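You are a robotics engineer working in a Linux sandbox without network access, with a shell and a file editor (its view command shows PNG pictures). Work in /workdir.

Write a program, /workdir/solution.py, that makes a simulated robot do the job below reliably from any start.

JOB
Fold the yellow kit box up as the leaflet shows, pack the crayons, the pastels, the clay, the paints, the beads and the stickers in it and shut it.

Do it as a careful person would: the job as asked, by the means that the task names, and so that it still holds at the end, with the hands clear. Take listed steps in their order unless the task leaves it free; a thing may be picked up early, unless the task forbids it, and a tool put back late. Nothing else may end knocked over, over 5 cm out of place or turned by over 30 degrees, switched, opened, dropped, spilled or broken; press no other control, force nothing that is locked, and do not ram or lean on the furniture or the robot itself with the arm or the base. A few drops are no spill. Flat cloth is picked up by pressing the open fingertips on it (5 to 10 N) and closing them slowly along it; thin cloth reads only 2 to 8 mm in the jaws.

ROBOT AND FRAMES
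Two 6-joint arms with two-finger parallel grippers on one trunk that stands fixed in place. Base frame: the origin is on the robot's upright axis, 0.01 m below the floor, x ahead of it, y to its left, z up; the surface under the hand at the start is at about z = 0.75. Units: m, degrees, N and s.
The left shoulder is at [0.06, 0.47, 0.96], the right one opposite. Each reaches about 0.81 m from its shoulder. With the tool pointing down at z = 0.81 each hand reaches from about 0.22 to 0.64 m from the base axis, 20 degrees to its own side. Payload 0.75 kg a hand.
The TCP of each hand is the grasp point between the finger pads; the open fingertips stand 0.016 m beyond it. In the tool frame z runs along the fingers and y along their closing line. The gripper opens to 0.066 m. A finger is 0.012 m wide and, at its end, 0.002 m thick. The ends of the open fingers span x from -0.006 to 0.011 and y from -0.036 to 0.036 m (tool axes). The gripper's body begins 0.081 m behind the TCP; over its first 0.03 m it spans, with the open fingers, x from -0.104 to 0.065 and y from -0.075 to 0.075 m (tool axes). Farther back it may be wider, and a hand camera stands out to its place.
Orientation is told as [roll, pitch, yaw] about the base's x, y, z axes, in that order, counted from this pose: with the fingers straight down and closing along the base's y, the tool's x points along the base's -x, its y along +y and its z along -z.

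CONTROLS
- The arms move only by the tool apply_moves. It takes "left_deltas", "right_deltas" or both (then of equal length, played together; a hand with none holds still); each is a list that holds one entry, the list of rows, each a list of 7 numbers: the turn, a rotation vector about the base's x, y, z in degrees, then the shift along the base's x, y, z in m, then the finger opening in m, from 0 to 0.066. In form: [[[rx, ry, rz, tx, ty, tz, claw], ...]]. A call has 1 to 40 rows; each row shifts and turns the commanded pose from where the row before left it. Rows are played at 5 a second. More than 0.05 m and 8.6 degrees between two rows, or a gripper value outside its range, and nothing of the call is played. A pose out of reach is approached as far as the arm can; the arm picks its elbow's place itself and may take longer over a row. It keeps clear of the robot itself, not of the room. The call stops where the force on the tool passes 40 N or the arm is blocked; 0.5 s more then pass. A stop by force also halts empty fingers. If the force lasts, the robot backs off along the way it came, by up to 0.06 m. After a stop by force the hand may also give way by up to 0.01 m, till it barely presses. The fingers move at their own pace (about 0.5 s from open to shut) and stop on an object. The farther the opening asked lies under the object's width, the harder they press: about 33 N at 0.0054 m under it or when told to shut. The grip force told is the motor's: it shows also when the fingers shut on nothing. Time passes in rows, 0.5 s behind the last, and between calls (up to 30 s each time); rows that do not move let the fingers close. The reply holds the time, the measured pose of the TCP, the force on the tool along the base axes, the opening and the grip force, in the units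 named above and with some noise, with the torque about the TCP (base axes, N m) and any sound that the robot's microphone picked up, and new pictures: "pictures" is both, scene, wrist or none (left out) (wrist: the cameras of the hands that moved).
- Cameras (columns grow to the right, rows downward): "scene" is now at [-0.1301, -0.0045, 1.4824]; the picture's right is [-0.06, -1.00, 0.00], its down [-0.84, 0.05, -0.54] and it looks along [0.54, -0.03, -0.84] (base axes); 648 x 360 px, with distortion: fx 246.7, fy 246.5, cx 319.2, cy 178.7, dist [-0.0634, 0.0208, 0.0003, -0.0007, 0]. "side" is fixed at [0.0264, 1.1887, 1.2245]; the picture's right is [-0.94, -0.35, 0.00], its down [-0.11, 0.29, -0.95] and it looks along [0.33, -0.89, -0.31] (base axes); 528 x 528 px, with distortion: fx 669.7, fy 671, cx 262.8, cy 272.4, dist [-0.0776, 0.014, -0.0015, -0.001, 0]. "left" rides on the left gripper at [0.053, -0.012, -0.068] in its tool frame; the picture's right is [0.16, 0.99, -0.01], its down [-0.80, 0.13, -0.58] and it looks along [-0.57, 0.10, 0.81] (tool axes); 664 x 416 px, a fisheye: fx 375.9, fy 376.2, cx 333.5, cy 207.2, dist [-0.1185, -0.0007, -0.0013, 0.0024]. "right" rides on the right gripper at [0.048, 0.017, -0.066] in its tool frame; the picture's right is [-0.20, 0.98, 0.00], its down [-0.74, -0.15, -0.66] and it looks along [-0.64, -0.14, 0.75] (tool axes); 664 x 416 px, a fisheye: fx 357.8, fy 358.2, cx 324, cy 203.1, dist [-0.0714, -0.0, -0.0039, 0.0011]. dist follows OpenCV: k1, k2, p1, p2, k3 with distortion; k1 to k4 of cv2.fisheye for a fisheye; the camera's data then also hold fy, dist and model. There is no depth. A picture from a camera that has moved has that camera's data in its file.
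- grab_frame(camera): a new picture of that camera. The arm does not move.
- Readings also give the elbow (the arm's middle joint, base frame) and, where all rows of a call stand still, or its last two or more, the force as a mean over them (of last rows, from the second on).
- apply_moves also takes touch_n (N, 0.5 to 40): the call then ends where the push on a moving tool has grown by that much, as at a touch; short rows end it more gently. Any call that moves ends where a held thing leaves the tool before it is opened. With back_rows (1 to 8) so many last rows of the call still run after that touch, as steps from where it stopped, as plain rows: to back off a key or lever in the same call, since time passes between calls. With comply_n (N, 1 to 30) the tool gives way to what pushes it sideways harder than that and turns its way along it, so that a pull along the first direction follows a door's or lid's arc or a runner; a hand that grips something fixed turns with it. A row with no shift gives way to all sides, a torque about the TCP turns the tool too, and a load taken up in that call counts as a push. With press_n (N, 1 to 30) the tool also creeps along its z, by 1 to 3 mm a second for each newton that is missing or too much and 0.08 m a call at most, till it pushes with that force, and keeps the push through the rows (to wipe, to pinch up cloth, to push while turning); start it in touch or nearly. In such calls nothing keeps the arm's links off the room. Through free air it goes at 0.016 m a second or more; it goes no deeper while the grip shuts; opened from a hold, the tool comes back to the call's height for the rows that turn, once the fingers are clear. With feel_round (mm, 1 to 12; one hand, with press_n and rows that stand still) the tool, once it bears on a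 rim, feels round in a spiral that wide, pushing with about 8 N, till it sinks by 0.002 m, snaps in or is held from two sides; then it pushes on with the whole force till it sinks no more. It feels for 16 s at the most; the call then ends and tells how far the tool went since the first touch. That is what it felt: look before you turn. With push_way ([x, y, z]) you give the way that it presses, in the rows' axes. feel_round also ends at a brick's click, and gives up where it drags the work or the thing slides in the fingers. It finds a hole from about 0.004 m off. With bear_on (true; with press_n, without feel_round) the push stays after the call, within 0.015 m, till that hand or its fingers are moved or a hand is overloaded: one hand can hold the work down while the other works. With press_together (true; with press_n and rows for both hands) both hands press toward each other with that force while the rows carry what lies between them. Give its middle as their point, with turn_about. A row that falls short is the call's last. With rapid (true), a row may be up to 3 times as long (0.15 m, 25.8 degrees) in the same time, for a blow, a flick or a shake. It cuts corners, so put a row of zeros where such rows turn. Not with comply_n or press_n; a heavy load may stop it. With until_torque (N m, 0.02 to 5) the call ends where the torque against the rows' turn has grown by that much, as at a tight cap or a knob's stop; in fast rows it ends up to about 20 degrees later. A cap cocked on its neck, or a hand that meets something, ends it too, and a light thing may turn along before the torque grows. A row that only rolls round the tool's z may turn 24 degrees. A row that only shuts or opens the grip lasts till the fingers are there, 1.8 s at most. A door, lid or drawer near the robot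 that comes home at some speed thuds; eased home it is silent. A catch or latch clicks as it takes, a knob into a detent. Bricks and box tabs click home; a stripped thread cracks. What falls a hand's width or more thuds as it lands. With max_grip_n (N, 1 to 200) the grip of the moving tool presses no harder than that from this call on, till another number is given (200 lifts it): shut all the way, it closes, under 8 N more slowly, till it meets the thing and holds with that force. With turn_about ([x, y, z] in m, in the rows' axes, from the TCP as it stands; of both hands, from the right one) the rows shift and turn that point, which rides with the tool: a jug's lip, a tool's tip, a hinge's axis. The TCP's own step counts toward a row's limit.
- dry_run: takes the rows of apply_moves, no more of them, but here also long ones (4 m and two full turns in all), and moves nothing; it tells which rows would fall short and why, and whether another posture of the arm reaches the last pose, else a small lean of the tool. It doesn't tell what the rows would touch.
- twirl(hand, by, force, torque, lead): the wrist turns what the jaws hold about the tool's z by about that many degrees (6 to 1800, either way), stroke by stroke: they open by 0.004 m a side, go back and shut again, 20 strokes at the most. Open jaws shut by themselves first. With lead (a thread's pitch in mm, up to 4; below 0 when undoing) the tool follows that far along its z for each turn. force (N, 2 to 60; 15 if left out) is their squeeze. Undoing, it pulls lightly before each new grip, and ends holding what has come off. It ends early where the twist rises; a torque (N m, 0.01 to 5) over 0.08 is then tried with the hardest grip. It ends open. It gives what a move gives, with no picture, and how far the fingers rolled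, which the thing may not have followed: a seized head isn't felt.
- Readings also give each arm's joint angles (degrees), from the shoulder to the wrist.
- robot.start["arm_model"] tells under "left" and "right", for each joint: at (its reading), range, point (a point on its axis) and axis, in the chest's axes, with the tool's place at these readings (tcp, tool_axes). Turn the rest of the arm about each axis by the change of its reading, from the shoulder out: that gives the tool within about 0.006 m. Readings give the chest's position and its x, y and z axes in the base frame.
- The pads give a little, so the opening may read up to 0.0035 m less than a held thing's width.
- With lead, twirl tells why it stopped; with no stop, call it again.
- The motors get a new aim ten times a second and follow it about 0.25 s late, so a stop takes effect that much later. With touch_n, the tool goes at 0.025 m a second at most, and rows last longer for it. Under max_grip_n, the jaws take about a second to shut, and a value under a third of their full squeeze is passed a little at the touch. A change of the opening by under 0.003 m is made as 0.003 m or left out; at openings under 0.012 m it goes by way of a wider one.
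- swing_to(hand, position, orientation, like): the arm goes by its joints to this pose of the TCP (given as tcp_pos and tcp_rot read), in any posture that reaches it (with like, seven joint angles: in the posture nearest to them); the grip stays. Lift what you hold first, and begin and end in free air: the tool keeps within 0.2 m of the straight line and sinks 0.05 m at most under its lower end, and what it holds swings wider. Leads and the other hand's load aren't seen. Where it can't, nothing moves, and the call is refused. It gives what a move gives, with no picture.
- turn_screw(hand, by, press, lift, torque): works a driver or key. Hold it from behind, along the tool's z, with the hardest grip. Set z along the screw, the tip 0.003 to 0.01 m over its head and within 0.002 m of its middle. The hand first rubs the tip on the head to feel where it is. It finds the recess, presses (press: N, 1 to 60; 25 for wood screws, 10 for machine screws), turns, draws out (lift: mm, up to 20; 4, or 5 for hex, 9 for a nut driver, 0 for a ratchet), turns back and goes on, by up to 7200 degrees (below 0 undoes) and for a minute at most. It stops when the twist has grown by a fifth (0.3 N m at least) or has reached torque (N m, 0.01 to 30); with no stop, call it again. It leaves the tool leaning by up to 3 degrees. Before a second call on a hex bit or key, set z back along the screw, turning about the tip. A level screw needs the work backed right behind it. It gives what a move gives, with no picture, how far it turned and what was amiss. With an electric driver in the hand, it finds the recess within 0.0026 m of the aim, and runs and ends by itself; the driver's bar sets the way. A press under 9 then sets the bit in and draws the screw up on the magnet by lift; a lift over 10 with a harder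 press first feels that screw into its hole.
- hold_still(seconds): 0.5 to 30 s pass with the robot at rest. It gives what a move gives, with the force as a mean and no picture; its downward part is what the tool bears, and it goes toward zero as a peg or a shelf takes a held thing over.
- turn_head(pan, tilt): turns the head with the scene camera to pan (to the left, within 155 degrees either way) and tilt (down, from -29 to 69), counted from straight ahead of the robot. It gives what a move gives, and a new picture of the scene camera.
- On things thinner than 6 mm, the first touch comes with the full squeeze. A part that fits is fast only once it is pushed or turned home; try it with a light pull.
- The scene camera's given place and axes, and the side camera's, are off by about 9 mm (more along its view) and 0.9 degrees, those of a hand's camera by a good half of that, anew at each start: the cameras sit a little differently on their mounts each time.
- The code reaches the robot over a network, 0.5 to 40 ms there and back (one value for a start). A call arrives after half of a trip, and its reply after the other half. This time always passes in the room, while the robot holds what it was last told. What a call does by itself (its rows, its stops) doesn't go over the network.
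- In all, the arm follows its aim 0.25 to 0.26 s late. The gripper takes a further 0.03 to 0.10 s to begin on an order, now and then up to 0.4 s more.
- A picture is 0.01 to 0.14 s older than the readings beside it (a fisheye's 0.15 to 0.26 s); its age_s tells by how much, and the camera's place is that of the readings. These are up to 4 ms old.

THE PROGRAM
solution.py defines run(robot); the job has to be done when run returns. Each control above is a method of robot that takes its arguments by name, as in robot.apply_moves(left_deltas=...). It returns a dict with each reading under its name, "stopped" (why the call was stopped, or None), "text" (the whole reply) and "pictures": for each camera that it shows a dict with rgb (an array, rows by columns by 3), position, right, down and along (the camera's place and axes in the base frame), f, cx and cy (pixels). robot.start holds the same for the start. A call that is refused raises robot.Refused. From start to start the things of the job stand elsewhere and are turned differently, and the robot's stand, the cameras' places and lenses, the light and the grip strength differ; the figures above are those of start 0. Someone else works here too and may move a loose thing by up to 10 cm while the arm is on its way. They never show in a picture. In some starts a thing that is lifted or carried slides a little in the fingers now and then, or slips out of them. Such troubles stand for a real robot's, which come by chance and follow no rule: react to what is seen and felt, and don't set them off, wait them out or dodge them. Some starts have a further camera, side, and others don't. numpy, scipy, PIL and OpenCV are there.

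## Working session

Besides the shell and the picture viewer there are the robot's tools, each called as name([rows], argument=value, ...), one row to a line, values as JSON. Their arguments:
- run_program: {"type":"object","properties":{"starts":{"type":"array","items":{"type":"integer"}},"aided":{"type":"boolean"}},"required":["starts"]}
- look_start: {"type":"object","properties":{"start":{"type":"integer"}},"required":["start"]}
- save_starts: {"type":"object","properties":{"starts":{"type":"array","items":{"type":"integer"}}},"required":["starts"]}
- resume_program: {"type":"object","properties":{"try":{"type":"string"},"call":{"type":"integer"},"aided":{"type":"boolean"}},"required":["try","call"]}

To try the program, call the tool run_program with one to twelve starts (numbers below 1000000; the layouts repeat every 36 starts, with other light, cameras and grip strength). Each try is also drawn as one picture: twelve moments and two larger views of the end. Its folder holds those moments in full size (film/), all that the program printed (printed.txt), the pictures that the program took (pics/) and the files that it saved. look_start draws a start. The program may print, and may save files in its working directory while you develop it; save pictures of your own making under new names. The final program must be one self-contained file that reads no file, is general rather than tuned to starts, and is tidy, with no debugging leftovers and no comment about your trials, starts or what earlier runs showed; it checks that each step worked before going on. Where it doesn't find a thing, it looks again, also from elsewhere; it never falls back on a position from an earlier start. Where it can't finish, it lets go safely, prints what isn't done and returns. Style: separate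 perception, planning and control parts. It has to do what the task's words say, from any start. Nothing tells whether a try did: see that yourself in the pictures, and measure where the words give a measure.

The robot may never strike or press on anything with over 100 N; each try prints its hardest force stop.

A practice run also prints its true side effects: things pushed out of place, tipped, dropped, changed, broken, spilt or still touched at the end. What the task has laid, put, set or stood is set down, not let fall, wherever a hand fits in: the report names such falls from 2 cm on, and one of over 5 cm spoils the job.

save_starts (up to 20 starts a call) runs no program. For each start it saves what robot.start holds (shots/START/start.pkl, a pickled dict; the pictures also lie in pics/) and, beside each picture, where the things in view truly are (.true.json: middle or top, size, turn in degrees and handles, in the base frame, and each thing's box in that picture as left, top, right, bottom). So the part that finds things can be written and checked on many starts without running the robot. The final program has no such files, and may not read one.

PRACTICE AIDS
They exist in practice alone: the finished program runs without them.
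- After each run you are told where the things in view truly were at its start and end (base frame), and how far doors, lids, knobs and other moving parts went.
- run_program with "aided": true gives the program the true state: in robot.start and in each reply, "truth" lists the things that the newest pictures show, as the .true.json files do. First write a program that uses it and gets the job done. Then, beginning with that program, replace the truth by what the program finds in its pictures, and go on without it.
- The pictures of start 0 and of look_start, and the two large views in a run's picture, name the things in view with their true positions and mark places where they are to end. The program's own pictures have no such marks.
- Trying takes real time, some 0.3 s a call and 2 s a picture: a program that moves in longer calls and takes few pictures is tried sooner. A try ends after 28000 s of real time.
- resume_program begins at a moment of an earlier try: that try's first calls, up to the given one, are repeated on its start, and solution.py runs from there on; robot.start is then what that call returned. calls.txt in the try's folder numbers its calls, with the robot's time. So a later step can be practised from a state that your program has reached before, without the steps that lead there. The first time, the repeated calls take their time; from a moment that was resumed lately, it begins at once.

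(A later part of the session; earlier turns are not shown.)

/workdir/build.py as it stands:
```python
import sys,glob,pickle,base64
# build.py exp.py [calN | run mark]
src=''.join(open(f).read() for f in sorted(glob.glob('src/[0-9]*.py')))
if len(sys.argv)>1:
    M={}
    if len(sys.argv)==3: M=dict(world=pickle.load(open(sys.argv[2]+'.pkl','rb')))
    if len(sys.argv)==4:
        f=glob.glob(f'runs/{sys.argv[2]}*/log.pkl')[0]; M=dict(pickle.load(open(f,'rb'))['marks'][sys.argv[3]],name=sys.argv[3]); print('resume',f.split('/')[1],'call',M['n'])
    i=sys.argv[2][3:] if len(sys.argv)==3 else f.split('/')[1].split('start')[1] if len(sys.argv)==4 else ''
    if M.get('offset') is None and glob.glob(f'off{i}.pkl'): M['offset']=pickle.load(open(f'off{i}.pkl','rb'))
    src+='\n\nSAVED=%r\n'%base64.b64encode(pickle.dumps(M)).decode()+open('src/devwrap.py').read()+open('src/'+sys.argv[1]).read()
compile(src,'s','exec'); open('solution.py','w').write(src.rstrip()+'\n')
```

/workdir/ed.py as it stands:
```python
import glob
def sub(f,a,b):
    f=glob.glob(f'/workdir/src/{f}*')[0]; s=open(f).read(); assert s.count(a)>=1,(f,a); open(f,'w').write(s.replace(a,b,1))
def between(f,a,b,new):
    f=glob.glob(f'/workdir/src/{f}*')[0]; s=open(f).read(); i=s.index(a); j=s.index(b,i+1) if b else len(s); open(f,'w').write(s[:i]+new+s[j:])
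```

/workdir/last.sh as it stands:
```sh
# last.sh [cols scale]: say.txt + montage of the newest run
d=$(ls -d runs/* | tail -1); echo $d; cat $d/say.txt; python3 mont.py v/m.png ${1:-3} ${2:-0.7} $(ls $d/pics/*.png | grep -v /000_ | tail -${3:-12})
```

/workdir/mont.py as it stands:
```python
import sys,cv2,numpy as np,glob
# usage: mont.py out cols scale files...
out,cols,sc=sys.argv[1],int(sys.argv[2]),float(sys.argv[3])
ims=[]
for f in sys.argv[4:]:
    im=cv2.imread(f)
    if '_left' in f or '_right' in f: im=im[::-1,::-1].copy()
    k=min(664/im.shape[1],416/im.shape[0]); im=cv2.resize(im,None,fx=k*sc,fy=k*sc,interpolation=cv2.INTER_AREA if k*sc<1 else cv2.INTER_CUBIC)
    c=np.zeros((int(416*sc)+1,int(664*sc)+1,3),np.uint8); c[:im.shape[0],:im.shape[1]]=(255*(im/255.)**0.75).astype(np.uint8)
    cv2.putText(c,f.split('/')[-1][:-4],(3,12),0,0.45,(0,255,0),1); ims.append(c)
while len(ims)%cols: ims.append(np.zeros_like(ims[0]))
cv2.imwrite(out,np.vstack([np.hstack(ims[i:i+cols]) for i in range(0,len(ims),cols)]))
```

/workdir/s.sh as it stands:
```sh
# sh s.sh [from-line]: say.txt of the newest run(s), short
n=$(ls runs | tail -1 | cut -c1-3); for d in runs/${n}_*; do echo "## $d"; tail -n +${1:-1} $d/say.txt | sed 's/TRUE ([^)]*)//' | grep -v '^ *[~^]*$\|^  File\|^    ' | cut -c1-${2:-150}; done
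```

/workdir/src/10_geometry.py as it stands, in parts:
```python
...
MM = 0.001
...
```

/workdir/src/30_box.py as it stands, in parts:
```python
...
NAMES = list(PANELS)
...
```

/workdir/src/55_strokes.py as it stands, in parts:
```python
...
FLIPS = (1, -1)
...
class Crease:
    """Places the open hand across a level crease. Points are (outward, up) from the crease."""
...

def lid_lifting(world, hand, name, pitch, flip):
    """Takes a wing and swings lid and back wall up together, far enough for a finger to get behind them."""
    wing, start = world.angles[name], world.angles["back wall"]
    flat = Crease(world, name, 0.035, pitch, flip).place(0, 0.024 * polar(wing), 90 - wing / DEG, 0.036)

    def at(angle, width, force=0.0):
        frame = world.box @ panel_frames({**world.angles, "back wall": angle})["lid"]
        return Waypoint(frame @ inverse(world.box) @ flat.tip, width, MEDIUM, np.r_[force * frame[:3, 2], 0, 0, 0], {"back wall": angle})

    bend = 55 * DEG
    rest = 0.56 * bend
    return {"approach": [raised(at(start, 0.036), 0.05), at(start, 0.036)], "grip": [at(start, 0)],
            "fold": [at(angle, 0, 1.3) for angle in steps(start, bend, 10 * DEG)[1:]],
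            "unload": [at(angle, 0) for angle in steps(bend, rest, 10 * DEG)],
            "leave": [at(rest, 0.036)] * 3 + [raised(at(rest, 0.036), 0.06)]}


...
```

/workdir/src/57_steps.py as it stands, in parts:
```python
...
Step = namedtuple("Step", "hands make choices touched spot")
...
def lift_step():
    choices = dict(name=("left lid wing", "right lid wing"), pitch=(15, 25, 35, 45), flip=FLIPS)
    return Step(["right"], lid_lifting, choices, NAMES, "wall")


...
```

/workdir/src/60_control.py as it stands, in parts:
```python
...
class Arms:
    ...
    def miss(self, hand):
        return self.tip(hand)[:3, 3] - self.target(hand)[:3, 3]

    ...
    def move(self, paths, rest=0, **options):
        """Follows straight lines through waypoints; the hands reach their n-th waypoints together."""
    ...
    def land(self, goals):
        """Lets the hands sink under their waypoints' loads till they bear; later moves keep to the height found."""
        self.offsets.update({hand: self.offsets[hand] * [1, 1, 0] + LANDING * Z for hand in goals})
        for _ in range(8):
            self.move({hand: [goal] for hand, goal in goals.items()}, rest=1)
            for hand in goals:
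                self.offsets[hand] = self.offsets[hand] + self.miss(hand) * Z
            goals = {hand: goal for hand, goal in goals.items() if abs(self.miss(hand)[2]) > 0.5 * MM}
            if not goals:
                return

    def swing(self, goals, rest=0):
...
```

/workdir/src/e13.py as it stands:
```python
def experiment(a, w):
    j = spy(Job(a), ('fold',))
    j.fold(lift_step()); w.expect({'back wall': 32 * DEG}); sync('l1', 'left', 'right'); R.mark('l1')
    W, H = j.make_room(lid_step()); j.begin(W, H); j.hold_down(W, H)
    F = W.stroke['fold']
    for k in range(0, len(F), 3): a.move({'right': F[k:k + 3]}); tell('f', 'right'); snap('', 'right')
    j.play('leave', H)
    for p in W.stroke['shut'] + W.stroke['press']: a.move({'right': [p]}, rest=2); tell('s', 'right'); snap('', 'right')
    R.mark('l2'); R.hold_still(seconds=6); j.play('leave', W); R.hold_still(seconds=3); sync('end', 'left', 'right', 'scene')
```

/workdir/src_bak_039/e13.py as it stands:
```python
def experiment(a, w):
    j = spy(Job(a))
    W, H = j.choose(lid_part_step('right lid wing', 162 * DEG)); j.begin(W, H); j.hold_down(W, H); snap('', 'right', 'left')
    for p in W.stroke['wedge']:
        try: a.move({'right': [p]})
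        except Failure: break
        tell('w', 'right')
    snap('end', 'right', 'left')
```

```bash
cd /workdir && cat src/40_vision.py src/45_estimate.py src/47_things.py
```

```text
# ======================================================================================
# Perception: pictures
# ======================================================================================
Pack = namedtuple("Pack", "size hue saturation")
PACKS = {"crayons": Pack(MM * np.array([87, 51.5, 18]), 5, 0.68), "pastels": Pack(MM * np.array([75, 43, 19]), 214, 0.62),
         "clay": Pack(MM * np.array([70, 36, 21]), 128, 0.56), "paints": Pack(MM * np.array([62, 32, 18]), 27, 0.7),
         "beads": Pack(MM * np.array([48, 36, 21]), 333, 0.42), "stickers": Pack(MM * np.array([52, 40, 16]), 272, 0.42)}
COLOURS = [*PACKS, "table", "card", "grey", "dark"]


def tint(hue, saturation):
    return saturation * np.exp(1j * DEG * hue)


class View:
    """One picture with its lens and the state of the arms when it was taken."""

    def __init__(self, camera, picture, joints, widths):
        self.camera, self.lens, self.joints, self.widths = camera, picture, joints, widths
        self.rgb = cv2.GaussianBlur(np.asarray(picture["rgb"], np.float32), (0, 0), 0.8)
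        self.brightness = self.rgb.mean(2)
        self.warmth = self.rgb[..., 0] - self.rgb[..., 2]
        self.yellowness = self.warmth / (3 * self.brightness + 30)
        left, _, right = np.linalg.svd(np.stack([picture[axis] for axis in ("right", "down", "along")], 1))
        self.given_pose = pose(picture["position"], left @ right)

    @cached_property
    def chroma(self):
        """Each pixel's saturation and hue as one complex number."""
        hue, saturation, _ = cv2.split(cv2.cvtColor(self.rgb / 255, cv2.COLOR_RGB2HSV))
        return tint(hue, saturation)

    @cached_property
    def tints(self):
        """The chroma of each of COLOURS in this picture's light."""
        hue, saturation = np.angle(self.chroma, deg=True) % 360, np.abs(self.chroma)

        def typical(first, last, least, default):
            chosen = (hue > first) & (hue < last) & (saturation > least) & (self.brightness > 55)
            return (np.median(hue[chosen]), np.median(saturation[chosen])) if chosen.mean() > 0.01 else default

        table, card = typical(140, 245, 0.13, (200, 0.3)), typical(34, 65, 0.45, (44, 0.68))
        tints = {name: tint(pack.hue, pack.saturation) for name, pack in PACKS.items()}
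        tints.update(table=tint(table[0], min(table[1], 0.48)), card=tint(*card), grey=0)
        tints.update(pastels=tint(214, max(0.58, abs(tints["table"]) + 0.26)), paints=tint(card[0] - 15, card[1]))
        return tints

    @cached_property
    def labels(self):
        """For each pixel, the number of the nearest of COLOURS."""
        nearest = np.argmin([np.abs(self.chroma - each) for each in self.tints.values()], 0)
        return np.where(self.rgb.max(2) > 33, nearest, COLOURS.index("dark"))

    def mask(self, *colours):
        return np.isin(self.labels, [COLOURS.index(colour) for colour in colours]).astype(np.float32)

    def pixels(self, local):
        """Where points given in the camera's frame show in the picture."""
        k = self.lens["dist"]
        if self.lens["model"] == "fisheye":
            radius = np.hypot(local[..., 0], local[..., 1]) + 1e-12
            angle = np.minimum(np.arctan2(radius, local[..., 2]), 1.5)
            square = angle ** 2
            scale = angle * (1 + square * (k[0] + square * (k[1] + square * (k[2] + square * k[3])))) / radius
            x, y = local[..., 0] * scale, local[..., 1] * scale
        else:
            depth = np.maximum(local[..., 2], 1e-3)
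            a, b = local[..., 0] / depth, local[..., 1] / depth
            square = np.minimum(a * a + b * b, 4)
            scale = 1 + square * (k[0] + square * (k[1] + square * k[4]))
            x = a * scale + 2 * k[2] * a * b + k[3] * (square + 2 * a * a)
            y = b * scale + k[2] * (square + 2 * b * b) + 2 * k[3] * a * b
        return np.stack([self.lens["f"] * x + self.lens["cx"], self.lens["fy"] * y + self.lens["cy"]], -1)

    def project(self, eye, points):
        return self.pixels((points - eye[:3, 3]) @ eye[:3, :3])

    def silhouette(self, eye, *bodies):
        """Mask of what convex bodies, each given by its corners, cover in the picture."""
        mask = np.zeros(self.brightness.shape, np.uint8)
        for body in bodies:
            cv2.fillConvexPoly(mask, cv2.convexHull(np.round(self.project(eye, body)).astype(np.int32)), 1)
        return mask > 0

    def edge_pixels(self, eye, points, tangents, outwards):
        """Pixels of points on an edge, and the edge's outward normals in the picture."""
        pixels = self.project(eye, points)
        along = self.project(eye, points + MM * tangents) - pixels
        normals = unit(along[..., ::-1] * [1, -1])
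        facing = np.sum((self.project(eye, points + MM * outwards) - pixels) * normals, -1, keepdims=True)
        return pixels, normals * np.where(facing < 0, -1, 1)


def sample(image, pixels):
    grid = np.asarray(pixels, np.float32)
    if grid.ndim == 2:
        return sample(image, grid[:, None])[:, 0]
    if not grid.size:
        return np.zeros(grid.shape[:2] + image.shape[2:], image.dtype)
    return cv2.remap(image, grid, None, cv2.INTER_LINEAR, borderValue=0)


class Profiles:
    """Short lines across an expected edge, sampled every half pixel."""

    def __init__(self, pixels, normals, reach):
        steps = np.arange(-reach - 3, reach + 3.1, 0.5)
        self.offsets = steps[6:-6]
        self.grid = pixels[:, None] + normals[:, None] * steps[None, :, None]

    def flanks(self, image):
        values = sample(image, self.grid)
        return values[:, :-12], values[:, 12:]

    def slope(self, image):
        values = sample(image, self.grid)
        return values[:, 8:-4] - values[:, 4:-8]

    def peak(self, strength, allowed):
        """Which lines have an allowed peak, and its offset in pixels."""
        rows = np.arange(len(strength))
        best = np.clip(np.argmax(strength * allowed, 1), 1, strength.shape[1] - 2)
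        before, top, after = (strength[rows, best + shift] for shift in (-1, 0, 1))
        found = allowed[rows, best] & (top >= before) & (top >= after) & (top > 0)
        return found, self.offsets[best] + 0.25 * (before - after) / np.minimum(before - 2 * top + after, -1e-6)


def finger_edges(width):
    """The fingers' outline as the hand's own camera sees it: points, tangents, outward directions."""
    sections = np.array([finger_section(height, width) for height in np.arange(0.002, 0.04, 0.0015)])
    end = np.linspace([-0.001, width / 2, 0.016], [0.005, width / 2, 0.016], 12)
    points, tangents, outwards = [end], [np.tile(X, (12, 1))], [np.tile(Z, (12, 1))]
    for corner in (0, 2):
        points.append(sections[:, corner])
        tangents.append(unit(np.gradient(sections[:, corner], axis=0)))
        outwards.append(unit(sections[:, corner] - sections.mean(1)))
    return [np.concatenate(part + [half * [1, -1, 1] for half in part]) for part in (points, tangents, outwards)]


def fit_mount(view, mount):
    """Corrects a hand camera's pose in the tool frame by the outline of the open fingers."""
    edges = finger_edges(view.widths[view.camera])
    value = view.rgb.max(2)
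    _, normals = view.edge_pixels(mount, *edges)
    shifts = MM * np.mgrid[-12:13, -12:13, -24:25:3].reshape(3, -1).T
    pixels = view.pixels(transform(inverse(mount), edges[0][::3]) - shifts[:, None])
    soft = cv2.GaussianBlur(np.log(value + 20), (0, 0), 2)
    contrast = sample(soft, pixels + 4 * normals[::3]) - sample(soft, pixels - 4 * normals[::3])
    twist = np.r_[0, 0, 0, shifts[np.argmax(contrast.sum(1))]]
    prior = np.diag(np.repeat([0.3 * DEG, 10 * MM], 3) ** -2.0)
    for reach in (10, 6, 4, 3, 3):
        pixels, normals = view.edge_pixels(mount @ small_pose(twist), *edges)
        profiles = Profiles(pixels, normals, reach)
        inside, outside = profiles.flanks(value)
        found, offsets = profiles.peak(profiles.slope(value), (inside < 0.6 * outside) & (inside < 90))
        slopes = np.stack([np.sum((view.project(mount @ small_pose(twist + step), edges[0]) - pixels) * normals, 1)
                           for step in 1e-6 * np.eye(6)], 1) / 1e-6
        weighted = slopes.T * found / np.hypot(1, 4 * offsets / reach)
        twist += np.linalg.solve(weighted @ slopes + prior, weighted @ (offsets * found) - prior @ twist)
    return mount @ small_pose(twist)


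# ======================================================================================
# Perception: where the arms, the cameras and the box truly are
# ======================================================================================
TABLE_GUESS = 0.745
CELL = 0.004
PLAN = np.mgrid[0:1:CELL, -0.8:0.8:CELL].transpose(1, 2, 0)


class World:
    """Joint estimate, with covariance, of the arms' errors, the cameras' errors and the box's state."""

    SPREADS = {
        **{f"{hand} joints": DEG * np.array([1, 1, 1, 2.5, 2.5, 2.5]) for hand in HANDS},
        **{f"{hand} base": np.repeat([0.4 * DEG, 3 * MM], 3) for hand in HANDS},
        **{f"{hand} camera": np.repeat([0.2 * DEG, 0.2 * MM], 3) for hand in HANDS},
        "scene camera": np.array([0.7 * DEG] * 3 + [6 * MM, 6 * MM, 14 * MM]),
        "box": np.array([0.02 * DEG, 0.02 * DEG, 3 * DEG, 20 * MM, 20 * MM, 12 * MM]),
        "hinges": np.full(len(HINGES), 0.01 * DEG),
    }
    VIEW_SPREAD = np.repeat([0.12 * DEG, 0.5 * MM], 3)

    def __init__(self, kinematics):
        self.kinematics, self.mounts, self.things, self.slots = kinematics, {}, {}, {}
        self.table_outline = np.array([[0, -1, 0], [1, -1, 0], [1, 1, 0], [0, 1, 0]])
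        size = 0
        for name, spread in self.SPREADS.items():
            self.slots[name] = np.arange(size, size + len(spread))
            size += len(spread)
        self.state = np.zeros(size)
        self.covariance = np.diag(np.concatenate(list(self.SPREADS.values())) ** 2)

    def part(self, name):
        return self.state[self.slots[name]]

    @property
    def box(self):
        roll, pitch, yaw, *position = self.part("box")
        return pose(position, rotation(Z * yaw) @ rotation([roll, pitch, 0]))

    @property
    def angles(self):
        return dict(zip(HINGES, self.part("hinges")))

    @property
    def table(self):
        return self.part("box")[5]

    def expect(self, angles):
        for name, angle in angles.items():
            self.state[self.slots["hinges"][HINGES.index(name)]] = angle

    def solids(self, angles):
        """The box's panels, with some of its angles changed, and the other things on the table."""
        box, frames = self.box, panel_frames({**self.angles, **angles})
        return {**{name: Solid(box @ frames[name] @ flat.pose, flat.size) for name, flat in FLAT_SOLIDS.items()},
                **self.things, "base plate": BASE_PLATE}

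    def base(self, hand):
        shoulder = pose(self.kinematics[hand].shoulder)
        return shoulder @ small_pose(self.part(hand + " base")) @ inverse(shoulder)

    def tip(self, hand, q):
        """True pose of the fingertips at the given joint readings."""
        return self.base(hand) @ self.kinematics[hand].forward(q + self.part(hand + " joints")) @ TIP

    def joints_for(self, hand, tip, near=None):
        """The joint readings at which the fingertips truly have this pose."""
        return self.kinematics[hand].solve(inverse(self.base(hand)) @ tip @ inverse(TIP), near) - self.part(hand + " joints")

    def eye(self, view):
        if view.camera not in HANDS:
            return view.given_pose @ small_pose(self.part("scene camera"))
        return (self.tip(view.camera, view.joints[view.camera]) @ small_pose(self.part(view.camera + " camera"))
                @ inverse(TIP) @ self.mounts[view.camera])

    def panel_poses(self):
        return self.box @ np.array(list(panel_frames(self.angles).values()))

    def edge_points(self):
        frames = self.panel_poses()[EDGE_OWNERS]
        return np.einsum("nij,nj->ni", frames[:, :3, :3], EDGE_POINTS) + frames[:, :3, 3]

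    def move_box(self, motion):
        box = motion @ self.box
        self.state[self.slots["box"][2:5]] = np.arctan2(box[1, 0], box[0, 0]), box[0, 3], box[1, 3]

    def twists(self, measure, slots):
        """How the poses that `measure` returns move with each state variable, as 4x4 rates."""
        back = np.linalg.inv(measure())
        rates = []
        for slot in slots:
            self.state[slot] += 1e-6
            rates.append((measure() @ back - np.eye(4)) / 1e-6)
            self.state[slot] -= 1e-6
        return np.array(rates)

    def camera_slots(self, view):
        kinds = ("joints", "base", "camera") if view.camera in HANDS else ("camera",)
        return np.concatenate([self.slots[f"{view.camera} {kind}"] for kind in kinds])

    def refine(self, views, match, reaches, guesses=None):
        """Fits the state to the box's edges in the views; returns the number of edge points that agree."""
        size = len(self.state)
        start, slack = self.state.copy(), np.zeros((len(views), 6))
        prior = np.diag(np.r_[np.zeros(size), np.tile(self.VIEW_SPREAD, len(views)) ** -2.0])
        prior[:size, :size] = np.linalg.inv(self.covariance)
        box_slots = np.r_[self.slots["box"], self.slots["hinges"]]
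        for round_number, reach in enumerate(reaches):
            information = prior.copy()
            pull = prior @ np.r_[start - self.state, -slack.ravel()]
            poses, box_rates, agreeing = self.panel_poses(), self.twists(self.panel_poses, box_slots), []
            for number, view in enumerate(views):
                eye = self.eye(view) @ small_pose(slack[number])
                guessed = guesses is not None and round_number < len(reaches) // 2
                points, owners, seen, normals = match(view, self.box @ guesses[number] if guessed else eye, poses, reach)
                pixels = view.project(eye, points)
                errors = np.sum((seen - pixels) * normals, 1)
                gradient = np.stack([np.sum((view.project(eye, points + 1e-5 * axis) - pixels) * normals, 1)
                                     for axis in (X, Y, Z)], 1) / 1e-5
                full = np.c_[points, np.ones(len(points))]
                slopes = np.zeros((len(points), len(pull)))
                slopes[:, box_slots] = np.einsum("ni,knij,nj->nk", gradient, box_rates[:, owners, :3], full)
                slots = self.camera_slots(view)
                eye_rates = self.twists(lambda: self.eye(view), slots)
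                slopes[:, slots] = -np.einsum("ni,kij,nj->nk", gradient, eye_rates[:, :3], full)
                slopes[:, size + 6 * number:size + 6 * number + 6] = -np.c_[
                    cross(points - eye[:3, 3], gradient) @ eye[:3, :3], gradient @ eye[:3, :3]]
                scale = 50 if guessed else reach / 3
                weighted = slopes.T / (1 + (errors / scale) ** 2)
                information += weighted @ slopes
                pull += weighted @ errors
                agreeing.append(int(np.sum(np.abs(errors) < 1.2)))
            step = np.linalg.solve(information, pull)
            self.state += step[:size]
            slack += step[size:].reshape(-1, 6)
        self.covariance = np.linalg.inv(information)[:size, :size]
        return agreeing


def match_outline(view, eye, poses, reach):
    """Finds the cut edges where the card shows against the table."""
    frames = poses[EDGE_OWNERS]
    points = np.einsum("nij,nj->ni", frames[:, :3, :3], EDGE_POINTS) + frames[:, :3, 3]
    outwards = np.einsum("nij,nj->ni", frames[:, :3, :3], EDGE_OUTWARDS)
    faces, sight = frames[:, :3, 2], eye[:3, 3] - points
    towards = np.sign(np.sum(faces * sight, 1)) * np.where(np.sum(outwards * sight, 1) > 0, -0.2, 0.5)
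    points = points + faces * CARD * towards[:, None]
    pixels, normals = view.edge_pixels(eye, points, cross(faces, outwards), outwards)
    profiles = Profiles(pixels, normals, reach)
    card, table = profiles.flanks(view.yellowness)
    inside, outside = profiles.flanks(view.brightness)
    allowed = ((card > 0.14) & (table < 0.06) & (inside > 45) & (outside > 40)
               & (outside > 0.45 * inside) & (inside > 0.55 * outside))
    found, offsets = profiles.peak(-profiles.slope(view.warmth), allowed)
    found &= ~SLIT
    return points[found], EDGE_OWNERS[found], (pixels + normals * offsets[:, None])[found], normals[found]


SLIT = (np.abs(np.abs(EDGE_POINTS[:, 0]) - 0.0985) < 0.002) & (np.abs(EDGE_POINTS[:, 1]) < 0.146)


def card_evidence(view, blur):
    """+1 where the picture shows card, -1 where it shows something else that is lit, else 0."""
    evidence = np.where(view.brightness > 45, np.where(view.yellowness > 0.14, 1, -1), 0)
    return cv2.GaussianBlur(evidence.astype(np.float32), (0, 0), blur)


def outline_probes():
    """Points just inside and just outside the flat blank, and the evidence expected at them."""
    points, outwards = EDGE_POINTS[~SLIT][::4], EDGE_OUTWARDS[~SLIT][::4]
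    return np.r_[points - 0.01 * outwards, points + 0.01 * outwards], np.repeat([1.0, -1.0], len(points))


def plan_pixels(view, eye, height):
    """Where the cells of a level plan of the table show in a picture."""
    return view.project(eye, np.dstack([PLAN, np.full(PLAN.shape[:2], height)]))


def search_plan(plan, probes, expected, yaws):
    """Where a pattern of probes best finds what it expects: (score, x, y, yaw)."""
    best = (-np.inf,)
    for yaw in DEG * np.array(yaws):
        kernel = np.zeros((201, 201), np.float32)
        cells = np.round((probes @ rotation(Z * yaw).T)[:, :2] / CELL).astype(int) + 100
        np.add.at(kernel, tuple(cells.T), expected / len(expected))
        scores = cv2.filter2D(plan, -1, kernel, borderType=cv2.BORDER_CONSTANT)
        best = max(best, (scores.max(), *PLAN[np.unravel_index(np.argmax(scores), scores.shape)], yaw))
    return best


def search_blank(view, eye):
    """Rough place of the flat blank on the table: (score, x, y, yaw)."""
    plan = sample(card_evidence(view, 1), plan_pixels(view, eye, TABLE_GUESS))
    return search_plan(plan, *outline_probes(), range(0, 360, 2))


def align_to_blank(view, eye):
    """A camera's pose in the frame of the flat blank, from a guess that may be degrees off."""
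    probes, expected = outline_probes()
    turns = DEG * np.mgrid[-12:13, -12:13, -8:9:2].reshape(3, -1).T
    pixels = view.pixels(transform(inverse(eye), probes) @ Rotation.from_rotvec(turns).as_matrix())
    eye = eye @ pose(axes=rotation(turns[np.argmax(sample(card_evidence(view, 3), pixels) @ expected)]))
    flat = np.tile(np.eye(4), (len(PANELS), 1, 1))
    damping = np.diag(np.repeat([1 * DEG, 5 * MM], 3) ** -2.0)
    for reach in (16, 16, 12, 12, 8, 8, 5, 3):
        points, _, seen, normals = match_outline(view, eye, flat, reach)
        pixels = view.project(eye, points)
        errors = np.sum((seen - pixels) * normals, 1)
        slopes = np.stack([np.sum((view.project(eye @ small_pose(step), points) - pixels) * normals, 1)
                           for step in 1e-6 * np.eye(6)], 1) / 1e-6
        weighted = slopes.T / (1 + (2 * errors / reach) ** 2)
        eye = eye @ small_pose(np.linalg.solve(weighted @ slopes + damping, weighted @ errors))
    return eye


# ======================================================================================
# Perception: the packs and the leaflet
# ======================================================================================
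LOOKALIKES = {"paints": ["card"], "crayons": ["paints"], "beads": ["crayons"]}
LEAFLET_SIZE, LEAFLET_LEAN = np.array([0.004, 0.42, 0.3]), 30 * DEG


def rectangle(length, width, yaw):
    """A turned rectangle as a mask of plan cells."""
    x, y, _ = np.moveaxis(CELL * np.mgrid[-20:21, -20:21, :1].transpose(1, 2, 3, 0)[:, :, 0] @ rotation(Z * yaw), -1, 0)
    return ((np.abs(x) < length / 2) & (np.abs(y) < width / 2)).astype(np.float32)


def average(plan, mask):
    return cv2.filter2D(plan, -1, mask / mask.sum(), borderType=cv2.BORDER_CONSTANT)


def find_pack(view, eye, name, ground, allowed=True):
    """A pack that lies at the height `ground` within the allowed pixels, as a solid, or None."""
    size = PACKS[name].size
    pixels = plan_pixels(view, eye, ground + size[2] / 2)
    own = sample((view.mask(name) + 0.7 * view.mask(*LOOKALIKES.get(name, ()))) * allowed, pixels)
    bare = sample(view.mask("table"), pixels)
    best = (-np.inf,)
    for yaw in np.arange(0, 180, 15) * DEG:
        ring = rectangle(*size[:2] + 0.04, yaw) - rectangle(*size[:2] + 0.016, yaw)
        scores = (average(own, rectangle(*size[:2], yaw)) - average(own, ring)) * np.minimum(average(bare, ring) / 0.55, 1)
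        best = max(best, (scores.max(), *PLAN[np.unravel_index(np.argmax(scores), scores.shape)], yaw))
    if best[0] < 0.4:
        return None
    return fit_pack(view, eye, name, ground, *best[1:])


def fit_pack(view, eye, name, ground, x, y, yaw):
    """Fits a pack's place and size to how far its patch of colour reaches in each direction."""
    def solid(values):
        size = PACKS[name].size * values[3]
        return Solid(level_pose(*values[:2], ground + size[2] / 2, values[2]), size)

    start = np.array([x, y, yaw, 1])
    colour = view.chroma[view.silhouette(eye, corners(solid([x, y, yaw, 0.8])))]
    rivals = np.min([np.abs(view.chroma - view.tints[other]) for other in ("table", "card", "grey")], 0)
    patch = np.abs(view.chroma - np.median(colour.real) - 1j * np.median(colour.imag)) < np.minimum(rivals, 0.35)
    patch &= view.silhouette(eye, corners(solid(start)._replace(size=PACKS[name].size + (0.03, 0.03, 0))))
    patch = cv2.morphologyEx(patch.astype(np.uint8), cv2.MORPH_CLOSE, np.ones((5, 5)))
    _, parts, stats, _ = cv2.connectedComponentsWithStats(cv2.morphologyEx(patch, cv2.MORPH_OPEN, np.ones((3, 3))))
    if len(stats) < 2:
        return None
    large = 1 + np.flatnonzero(stats[1:, cv2.CC_STAT_AREA] > 0.1 * stats[1:, cv2.CC_STAT_AREA].max())
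    directions = polar(np.arange(0, 360, 5) * DEG)
    reach = (np.argwhere(np.isin(parts, large))[:, ::-1] @ directions).max(0) + 0.5

    def misfit(values):
        return np.r_[(view.project(eye, corners(solid(values))) @ directions).max(0) - reach, 45 * (values[3] - 1)]

    fits = [least_squares(misfit, start + (0, 0, turn, 0), loss="soft_l1", x_scale=(MM, MM, DEG, 0.02))
            for turn in (0, np.pi / 2)]
    best = min(fits, key=lambda fit: fit.cost).x
    return solid(best) if 0.75 < best[3] < 1.18 else None


def find_packs(view, world, names):
    """Those of the named packs that the picture shows on the table."""
    eye, found = world.eye(view), {}
    allowed = ~view.silhouette(eye, *(transform(frame, panel.outline) for frame, panel in zip(world.panel_poses(), PANELS.values())))
    for name in (name for name in PACKS if name in names):
        pack = find_pack(view, eye, name, world.table, allowed)
        if pack:
            found[name] = pack
            allowed &= ~view.silhouette(eye, corners(pack))
    return found


def find_table(view, eye, table):
    """The outline of as much of the table's top as the picture shows."""
    plan = sample(view.mask("table"), plan_pixels(view, eye, table)) > 0.5
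    _, parts, stats, _ = cv2.connectedComponentsWithStats(cv2.morphologyEx(plan.astype(np.uint8), cv2.MORPH_OPEN, np.ones((7, 7))))
    large = (parts > 0) & (stats[parts, cv2.CC_STAT_AREA] > 0.25 * stats[1:, cv2.CC_STAT_AREA].max())
    hull = cv2.convexHull(PLAN[large].astype(np.float32))[:, 0]
    return np.c_[hull, np.full(len(hull), table)]


def find_leaflet(view, eye, table):
    """The leaflet as a leaning slab, from where its white lower edge stands on the table, or None."""
    pixels = plan_pixels(view, eye, table)
    lit = np.median(view.brightness[view.mask("table") > 0])
    plan = sample(view.mask("grey") * (view.brightness > 0.8 * lit) - view.mask("table"), pixels)
    half = LEAFLET_SIZE[1] / 2
    along = np.linspace(0.01 - half, half - 0.01, 40)
    white = [(x, y, 0) for x in (0.005, 0.012) for y in along]
    bare = [(-x, y, 0) for x, y, _ in white] + [(x, side * (half + y), 0) for x in (0.005, 0.012)
                                                 for side in (1, -1) for y in np.arange(0.01, 0.07, 0.01)]
    score, x, y, yaw = search_plan(plan, np.array(white + bare), np.repeat([1, -1], [len(white), len(bare)]), range(-60, 61))
    if score < 0.5:
        return None
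    return Solid(level_pose(x, y, table, yaw) @ pose(axes=rotation(Y * LEAFLET_LEAN)) @ pose(LEAFLET_SIZE * Z / 2), LEAFLET_SIZE)
```

```bash
cd /workdir && sed -n 1,109p src/20_arm.py | head -120; cat lib.py; cat mock.py | head -50
```

```text
# ======================================================================================
# Model of the arms
# ======================================================================================
OPEN = 0.066
TOOL_DOWN = np.diag([-1.0, 1.0, -1.0])
TIP = pose((0.0027, 0, 0.016))  # middle of the fingertips in the tool frame
UPPER_ARM = np.array([0.05955, 0, 0.3])
KINK = np.arctan2(UPPER_ARM[0], UPPER_ARM[2])
FOREARM = 0.3
WRIST_TO_TCP = 0.1997
JOINT_RANGE = DEG * np.array([[-175, -104, 2, -175, -105, -175], [175, 70, 178, 175, 126, 175]])
JOINT_STIFFNESS = np.array([43.0, 265, 227, 78, 37, 10.4])  # N m / rad
SAG_PER_LOAD = DEG * np.array([0, 2.57, 1.70, 3.59, 3.22, 0])
FRICTION = DEG * np.array([0.06, -0.06, 0.11, 0.15, 0.17, 0.18])
FRICTION_PER_LOAD = DEG * np.array([0, 2.01, 0.79, 1.72, 1.07, 0])
START_LEAD = DEG * np.array([0, 0.22, 0.05, 0, 0, 0])
BASE_PLATE = Solid(pose((-0.015, 0, 0.8)), np.array([0.4, 1.2, 0.07]))


class Kinematics:
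    """The nominal chain of one arm, as its readings have it."""

    def __init__(self, hand):
        self.hand = hand
        self.mirror = -1 if hand == "left" else 1
        self.shoulder = np.array([0.06, -0.47 * self.mirror, 0.96])

    def chain(self, q):
        """The TCP's pose, and a point and the direction of each joint's axis."""
        frames = [rotation(Z * q[0])]
        for axis, angle in zip((Y, Y, Z, Y, Z), q[1:]):
            frames.append(frames[-1] @ rotation(axis * angle))
        elbow = self.shoulder + frames[1] @ UPPER_ARM
        wrist = elbow + frames[2][:, 2] * FOREARM
        points = np.array([self.shoulder, self.shoulder, elbow, wrist, wrist, wrist])
        axes = np.array([frame[:, column] for frame, column in zip(frames, (2, 1, 1, 2, 1, 2))])
        return pose(wrist + frames[5][:, 2] * WRIST_TO_TCP, frames[5]), points, axes

    def forward(self, q):
        return self.chain(q)[0]

    def solve(self, tcp, near=None):
        """Joint angles for one or many TCP poses; out of reach, the arm points straight at the pose."""
        x, y, z = (tcp[..., :3, 3] - tcp[..., :3, 2] * WRIST_TO_TCP - self.shoulder).T
        upper = np.linalg.norm(UPPER_ARM)
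        cosine = np.clip((x * x + y * y + z * z - upper ** 2 - FOREARM ** 2) / (2 * upper * FOREARM), -1, 1)
        bend, waist = np.arccos(cosine), np.arctan2(y, x)
        lift = np.arctan2(np.hypot(x, y), z) - KINK - np.arctan2(FOREARM * np.sin(bend), upper + FOREARM * cosine)
        level = (tcp[..., 0, :3] + 1j * tcp[..., 1, :3]).T * np.exp(-1j * waist)
        upright = (tcp[..., 2, :3].T + 1j * level.real) * np.exp(-1j * (lift + bend + KINK))
        q = np.array([waist, lift, bend + KINK, np.arctan2(level[2].imag, upright[2].imag),
                      np.arccos(np.clip(upright[2].real, -1, 1)), np.arctan2(upright[1].real, -upright[0].real)]).T
        if near is None:
            return q
        flipped = q * [1, 1, 1, 1, -1, 1] + [0, 0, 0, np.pi, 0, np.pi]
        return min((near + wrap(option - near) for option in (q, flipped)), key=lambda o: np.abs(o - near).sum())

    def elbows(self, joints):
        return self.shoulder + Rotation.from_euler("ZY", joints[:, :2]).apply(UPPER_ARM)

    def read_tcp(self, reply):
        axes = Rotation.from_euler("xyz", reply[self.hand + "_tcp_rot"], degrees=True).as_matrix()
        return pose(reply[self.hand + "_tcp_pos"], axes @ TOOL_DOWN)

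    def read_joints(self, reply):
        """The joint readings, sharpened by the finer reading of the TCP."""
        signs = [self.mirror, 1, 1, self.mirror, 1, self.mirror]
        coarse = DEG * np.array(reply[self.hand + "_joint angles"])[[0, 1, 3, 4, 5, 6]] * signs
        return self.solve(self.read_tcp(reply), coarse)

    def gravity_load(self, q):
        """The arm's own weight on each joint, as a lever in metres."""
        tcp, points, axes = self.chain(q)
        hand = 0.0784 * tcp[:3, 2] - 0.0026 * tcp[:3, 0]
        forearm = hand + points[3] - points[2]
        upper = points[2] - points[1]
        whole = forearm + 0.783 * upper - 0.111 * cross(axes[1], upper)
        levers = np.array([whole, whole, forearm, hand, hand, hand])
        return axes[:, 1] * levers[:, 0] - axes[:, 0] * levers[:, 1]

    def deflection(self, q, load):
        """How far the joints' aims must lead for the hand to exert a force and a torque at its tip."""
        tcp, points, axes = self.chain(q)
        return np.c_[cross(axes, (tcp @ TIP)[:3, 3] - points), axes] @ load / JOINT_STIFFNESS


def finger_section(height, width):
    """Corners of the finger on the tool's +y side at a height above its tip."""
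    near, far = 0.00764 + 0.204 * height, -0.00218 - 0.356 * height
    inner, outer = width / 2 + 0.0974 * height, width / 2 + 0.00174 + 0.427 * min(height, 0.058)
    return np.array([[x, y, 0.016 - height] for x, y in ((near, outer), (near, inner), (far, inner), (far, outer))])


FINGER = MM * np.array([(2.4, 2, 12, 5), (1.6, 4.5, 2, 8), (6, 8, -12, 8), (-5, 8, -12, 8), (9, 12, -27, 10),
                        (-11, 12, -27, 10), (12, 16, -44, 13), (-15, 16, -44, 13)])
FINGER_SPHERES = 2 * len(FINGER)
BODY = MM * np.array([(x, y, -80, 19) for x in (-11, 13) for y in (-60, -30, 0, 30, 60)]
                     + [(-5, 0, -112, 36), (-5, 0, -152, 36), (0, 0, -200, 45), (-50, 0, -120, 20), (-82, 0, -108, 29)])
FINGER_EDGES = np.concatenate([finger_section(height, 0) - TIP[:3, 3] for height in np.arange(0, 0.06, MM)])


def hand_spheres(widths, mount):
    """For each opening, spheres around the fingers, the gripper's body and its camera, in the tool frame."""
    shut = np.r_[FINGER, FINGER * [1, -1, 1, 1], BODY, [[*(mount[:3, 3] - 0.008 * mount[:3, 2]), 0.017]]]
    spheres = np.tile(shut, (len(widths), 1, 1))
    spheres[:, :FINGER_SPHERES, 1] += np.outer(widths, np.repeat([0.5, -0.5], len(FINGER)))
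    return spheres


import os; os.environ['OMP_NUM_THREADS']=os.environ['OPENBLAS_NUM_THREADS']='1'
import glob,pickle,json,sys,time
for f in sorted(glob.glob('/workdir/src/[0-9]*.py')): exec(compile(open(f).read(),f,'exec'))
np.set_printoptions(precision=2,suppress=True,linewidth=200)
from dev import truth,true_box,shot
from plot import plot,grid
KIN={h:Kinematics(h) for h in HANDS}
def views_of(e,cams=('left','right','scene')):
    return [View(c,p,{h:KIN[h].read_joints(e) for h in HANDS},{h:e[h+'_width'] for h in HANDS}) for c,p in e.get('pictures',{}).items() if c in cams]
def logged(run):
    """[(entry, View, World)] for every picture that a run took"""
    d=sorted(glob.glob(f'/workdir/runs/{run}*'))[0]; P=pickle.load(open(d+'/log.pkl','rb')); L=P['log']; files=[f for f in sorted(glob.glob(d+'/pics/*.png'),key=lambda f:int(os.path.basename(f).split('_')[0])) if '/000_' not in f and 'side' not in f]
    E=[e for e in L[1:] if e['pictures']]; out=[]
    for e,f in zip(E,files[-len(E):]):
        c=[c for c in e['pictures'] if c!='side'][0]; assert c in f; p=dict(e['pictures'][c],rgb=cv2.imread(f)[...,::-1]); w=World(KIN); w.state=e['state'].copy(); w.mounts=e['mounts']
        out.append((e,View(c,p,{h:e['servo'][h]['q'] for h in HANDS},{h:e['servo'][h]['w'] for h in HANDS}),w))
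    return out
# python3 mock.py [start] : dry-runs solution.py on an ideal robot (no contacts), prints say.txt tail
import os; os.environ['OMP_NUM_THREADS']='1'
import sys,pickle,json,numpy as np
from dev import shot,truth
G={'MOCK':1}; exec(compile(open('solution.py').read(),'solution.py','exec'),G); globals().update({k:v for k,v in G.items() if not k.startswith('__')})
i=int(sys.argv[1]) if len(sys.argv)>1 else 0
class Mock:
    class Refused(Exception): pass
    def __init__(s,i):
        s.start=shot(i); s.start['truth']=list(truth(i).values()); s.k={h:Kinematics(h) for h in HANDS}; s.t=0; s.pics=0; s.calls=0
        s.q={h:s.k[h].read_joints(s.start) for h in HANDS}; s.cmd={h:Servo(s.k[h],s.start).command for h in HANDS}; s.w={h:OPEN for h in HANDS}
        M=pickle.loads(G['base64'].b64decode(G['SAVED'])) if 'SAVED' in G else {}
        for h,d in M.get('servo',{}).items(): s.q[h]=d['q']; s.cmd[h]=d['command']; s.w[h]=d['width']
    def reply(s):
        r=dict(s.start,pictures={},stopped=None,text='time',time_s=s.t); s.calls+=1
        for h in HANDS:
            T=s.k[h].forward(s.q[h]); m=s.k[h].mirror
            r[h+'_tcp_pos']=T[:3,3]; r[h+'_tcp_rot']=Rotation.from_matrix(T[:3,:3]@TOOL_DOWN).as_euler('xyz',degrees=True)
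            r[h+'_joint angles']=np.insert(s.q[h]*[m,1,1,m,1,m]/DEG,2,0); r[h+'_width']=s.w[h]; r[h+'_mean force']=np.zeros(3)
        return r
    def apply_moves(s,**kw):
        for h in HANDS:
            if h+'_deltas' not in kw: continue
            rows=np.array(kw[h+'_deltas'][0]); assert len(rows)<=40
            for d in rows:
                assert 0<=d[6]<=.066
                s.cmd[h]=pose(s.cmd[h][:3,3]+d[3:6],rotation(d[:3]*DEG)@s.cmd[h][:3,:3]); s.w[h]=d[6]
                qc=s.k[h].solve(s.cmd[h],s.q[h]); q=qc
                for _ in range(4): q=qc+SAG_PER_LOAD*s.k[h].gravity_load(q)
                s.q[h]=q
        s.t+=len(rows)*.2+.5
        return s.reply()
    def hold_still(s,seconds): s.t+=seconds; return s.reply()
    def turn_head(s,**kw): return dict(s.reply(),pictures={'scene':s.start['pictures']['scene']})
    def grab_frame(s,camera): s.pics+=1; return dict(stopped=None,text='taken',truth=s.start['truth'],pictures={camera:s.start['pictures'][camera]})
G['World'].refine=lambda s,views,*a,**k:[999]*len(views); G['align_to_blank']=lambda v,e:e
G['Arms'].land=lambda s,goals:s.move({h:[g] for h,g in goals.items()},rest=6)
m=Mock(i); os.makedirs('/tmp/mock',exist_ok=True); os.chdir('/tmp/mock'); G['run'](m)
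t=open('say.txt').read(); print('ERROR '+t[-400:] if 'Traceback' in t or 'Error' in t or 'Failure' in t else 'ok','time %.0f calls %d pics %d'%(m.t,m.calls,m.pics))
```

```bash
cd /workdir && python3 - <<'E'
from ed import *
sub('60','''        for _ in range(8):
            self.move({hand: [goal] for hand, goal in goals.items()}, rest=1)
            for hand in goals:
                self.offsets[hand] = self.offsets[hand] + self.miss(hand) * Z
            goals = {hand: goal for hand, goal in goals.items() if abs(self.miss(hand)[2]) > 0.5 * MM}
            if not goals:
                return
''','''        for _ in range(8):
            if not goals:
                return
            self.move({hand: [goal] for hand, goal in goals.items()}, rest=1)
            for hand in goals:
                self.offsets[hand] = self.offsets[hand] + self.miss(hand) * Z
            goals = {hand: goal for hand, goal in goals.items() if abs(self.miss(hand)[2]) > 0.5 * MM}
''')
sub('55','def lid_lifting(world, hand, name, pitch, flip):','def lid_lifting(world, hand, name, along, pitch, flip):')
sub('55','Crease(world, name, 0.035, pitch, flip)','Crease(world, name, along, pitch, flip)')
sub('57','''pitch=(15, 25, 35, 45), flip=FLIPS)
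    return Step(["right"], lid_lifting, choices, NAMES, "wall")''','''along=(0, 0.025), pitch=(5, 15, 25, 35), flip=FLIPS)
    return Step(["right"], lid_lifting, choices, ["lid", *choices["name"]], "wall")''')
E
python3 build.py e13.py 042_start9 l0 && python3 mock.py 9 && cat /tmp/mock/say.txt | grep plan
```

```text
resume 042_start9 call 275
ERROR              ~~~~~~~~~~~~~~^^^^^^^^^^^^^^^^^^^^^^^^^
    return sqrt(add.reduce(s, axis=axis, keepdims=keepdims))
                ~~~~~~~~~~^^^^^^^^^^^^^^^^^^^^^^^^^^^^^^^^^
numpy.exceptions.AxisError: axis 2 is out of bounds for array of dimension 1

 time 9 calls 6 pics 0
[275] plan r 0.20 ['left lid wing', 0, 35, 1] l 0.39 [0.04, 30, 1]
```

```bash
cd /workdir && cat /tmp/mock/say.txt | head -30
```

```text
[275] plan r 0.20 ['left lid wing', 0, 35, 1] l 0.39 [0.04, 30, 1]
[281]  for h,g in goals.items()},rest=6)
                                  ~~~~~~^^^^^^^^^^^^^^^^^^^^^^^^^^^^^^^^^^^^^^^^^
  File "solution.py", line 1476, in move
    return self.play({hand: part[1:] for hand, part in rows.items()}, rest, **options)
           ~~~~~~~~~^^^^^^^^^^^^^^^^^^^^^^^^^^^^^^^^^^^^^^^^^^^^^^^^^^^^^^^^^^^^^^^^^^
  File "solution.py", line 1443, in play
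    size = np.maximum(np.linalg.norm(deltas[..., :3], axis=2) / 8.5, np.linalg.norm(deltas[..., 3:6], axis=2) / 0.049)
                      ~~~~~~~~~~~~~~^^^^^^^^^^^^^^^^^^^^^^^^^
    return sqrt(add.reduce(s, axis=axis, keepdims=keepdims))
                ~~~~~~~~~~^^^^^^^^^^^^^^^^^^^^^^^^^^^^^^^^^
numpy.exceptions.AxisError: axis 2 is out of bounds for array of dimension 1
```

```bash
cd /workdir && sed -i "s/G\['Arms'\].land=lambda s,goals:s.move/G['Arms'].land=lambda s,goals:goals and s.move/" mock.py && python3 mock.py 9 && cat /tmp/mock/say.txt | grep plan
```

```text
ok time 69 calls 36 pics 16
[275] plan r 0.20 ['left lid wing', 0, 35, 1] l 0.39 [0.04, 30, 1]
[292] plan r 0.38 [-0.02, -10, -1, 44] l 0.39 [0.055, 30, 1]
```

resume_program(try="042_start9", call=275, aided=true)

```text
start 9: the program ran to its end; ended at 591 s after 49 calls; force stops 0; side effects: none; picture: runs/045_start9/film.png
truly, at the start (base frame, m): yellow kit box middle [0.421, 0.06, 0.745], turned -173.0 degrees; crayons middle [0.346, -0.393, 0.752], turned -129.0 degrees; yellow kit box inside top [0.421, 0.058, 0.746], turned -173.0 degrees; pastels middle [0.629, -0.228, 0.753], turned -126.0 degrees; clay middle [0.633, -0.349, 0.754], turned -35.0 degrees; paints middle [0.657, 0.436, 0.753], turned -178.0 degrees; beads middle [0.622, 0.316, 0.754], turned -177.0 degrees; stickers middle [0.562, 0.41, 0.751], turned 159.0 degrees; yellow kit box right front ear middle [0.286, 0.161, 0.745], turned to -0.0 degrees (shut 90.0, open 0.0); yellow kit box front wall middle [0.407, 0.176, 0.745], turned to -0.0 degrees (shut 90.0, open 0.0); yellow kit box wall top middle [0.403, 0.204, 0.745], turned to -0.0 degrees (shut 90.0, open 0.0); yellow kit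 box right side middle [0.3, 0.045, 0.745], turned to 0.0 degrees (shut 90.0, open 0.0); yellow kit box inner wall middle [0.4, 0.232, 0.745], turned to 0.0 degrees (shut 90.0, open 0.0); yellow kit box left front ear middle [0.527, 0.191, 0.745], turned to -0.0 degrees (shut 90.0, open 0.0); yellow kit box right back ear middle [0.315, -0.071, 0.745], turned to 0.0 degrees (shut 90.0, open 0.0); yellow kit box left side middle [0.542, 0.075, 0.745], turned to 0.0 degrees (shut 90.0, open 0.0)
truly, at the end (base frame, m): yellow kit box middle [0.375, 0.011, 0.745], turned -177.0 degrees; crayons middle [0.339, -0.492, 0.752], turned -128.0 degrees; yellow kit box inside top [0.375, 0.01, 0.746], turned -177.0 degrees; pastels middle [0.629, -0.228, 0.753], turned -126.0 degrees; clay middle [0.633, -0.349, 0.754], turned -35.0 degrees; paints middle [0.657, 0.436, 0.753], turned -178.0 degrees; beads middle [0.622, 0.316, 0.754], turned -177.0 degrees; stickers middle [0.562, 0.41, 0.751], turned 159.0 degrees; yellow kit box right front ear middle [0.304, 0.097, 0.771], turned to 89.6 degrees (shut 90.0, open 0.0); yellow kit box wall top middle [0.372, 0.1, 0.796], turned to 76.3 degrees (shut 90.0, open 0.0); yellow kit box inner wall middle [0.372, 0.096, 0.772], turned to 102.6 degrees (shut 90.0, open 0.0); yellow kit box front wall middle [0.371, 0.103, 0.77], turned to 89.6 degrees (shut 90.0, open 0.0); yellow kit box right side middle [0.278, 0.007, 0.77], turned to 88.8 degrees (shut 90.0, open 0.0); yellow kit box left side middle [0.472, 0.016, 0.77], turned to 88.8 degrees (shut 90.0, open 0.0); yellow kit box left back ear middle [0.448, -0.076, 0.771], turned to 84.9 degrees (shut 90.0, open 0.0); yellow kit box right back ear middle [0.31, -0.08,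 0.771], turned to 89.2 degrees (shut 90.0, open 0.0)
truly, parts that move: yellow kit box right front ear turns from 90 (shut) to 0 (open) degrees: -0 at the start, -0 to 90 on the way, 89.6 at the end; yellow kit box front wall turns from 90 (shut) to 0 (open) degrees: -0 at the start, -0 to 90.5 on the way, 89.6 at the end; yellow kit box wall top turns from 90 (shut) to 0 (open) degrees: -0 at the start, -0 to 79.2 on the way, 76.3 at the end; yellow kit box right side turns from 90 (shut) to 0 (open) degrees: 0 at the start, 0 to 88.8 on the way, 88.8 at the end; yellow kit box inner wall turns from 90 (shut) to 0 (open) degrees: 0 at the start, 0 to 103.4 on the way, 102.6 at the end; yellow kit box left front ear turns from 90 (shut) to 0 (open) degrees: -0 at the start, -0 to 90 on the way, 90 at the end; yellow kit box right back ear turns from 90 (shut) to 0 (open) degrees: 0 at the start, 0 to 89.4 on the way, 89.2 at the end; yellow kit box left side turns from 90 (shut) to 0 (open) degrees: 0 at the start, 0 to 88.8 on the way, 88.8 at the end
```

```bash
cd /workdir && sh s.sh 1 170; sh last.sh 4 0.5 16 >/dev/null
```

```text
## runs/045_start9
[275] plan r 0.20 ['left lid wing', 0, 35, 1] l 0.39 [0.04, 30, 1]
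[282] fold r at [-93.  151.1 127.3] miss [-4.4  3.  -1.3] push [ 0.6 -1.5  0.7] F [10 13 -2] w 2
[283] fold  l=6.0 lf=101.9 llw=96.7
[289] l1  l=-1.6 lf=101.9 llw=97.5
[289] == mark l1 t 545.4
[289] plan r 0.36 [-0.02, -10, -1, 44] l 0.39 [0.055, 30, 1]
[298] f r at [-17.7 195.  167.9] miss [ 2.3 -2.8  0.7] push [-0.7 -0.6  0.7] F [-2 -1 -6] w 66
[299]   lf=101.9 llw=97.5
[300] f r at [-16.2 106.7 213.6] miss [ 3.8 -4.   1.7] push [-0.8 -0.9 -0.9] F [7 5 1] w 66
[301]   lbe=84.9 rbe=89.3
[302] f r at [-15.4  20.7 208.7] miss [ 4.6 -3.4  0.9] push [-0.7 -1.  -1.4] F [9 6 0] w 66
[303]   lbe=84.9 rbe=89.3
[304] f r at [-16.6 -38.6 161.6] miss [ 3.4 -2.8 -3.1] push [-0.2 -0.1  0.7] F [9 8 0] w 45
[305]   lbe=84.9 rbe=89.3
[306] f r at [-17.7 -51.4 138.6] miss [ 2.3 -1.5 -2.7] push [0.5 0.7 0.5] F [9 9 2] w 35
[307]   lbe=84.9 rbe=89.3
[309] s r at [-18.  -62.7 119.4] miss [ 2.  -1.2 -3.9] push [0.3 0.3 0.3] F [7 7 2] w 35
[310]   lbe=84.9 rbe=89.2
[311] s r at [-18.2 -69.8  99.6] miss [ 1.8 -0.8 -3.5] push [ 0.8  1.3 -0.1] F [5 6 2] w 35
[312]   lbe=84.9 rbe=89.2
[313] s r at [-19.5 -72.2  80.4] miss [ 0.5  0.4 -4.2] push [0.6 0.7 0. ] F [7 7 4] w 35
[314]   lbe=84.9 rbe=89.2
[315] s r at [-20.7 -73.2  61.7] miss [-0.7  0.8 -4.1] push [0.6 0.7 0.3] F [1 2 3] w 35
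[316]   lbe=84.9 rbe=89.2
[317] s r at [-11.9 -62.6  31.1] miss [  8.1  11.3 -34.6] push [0.7 1.1 0.6] F [0 0 3] w 35
[318]   lbe=84.9 rbe=89.2
[318] == mark l2 t 579.2
[324] end  lbe=84.9 rbe=89.2
```

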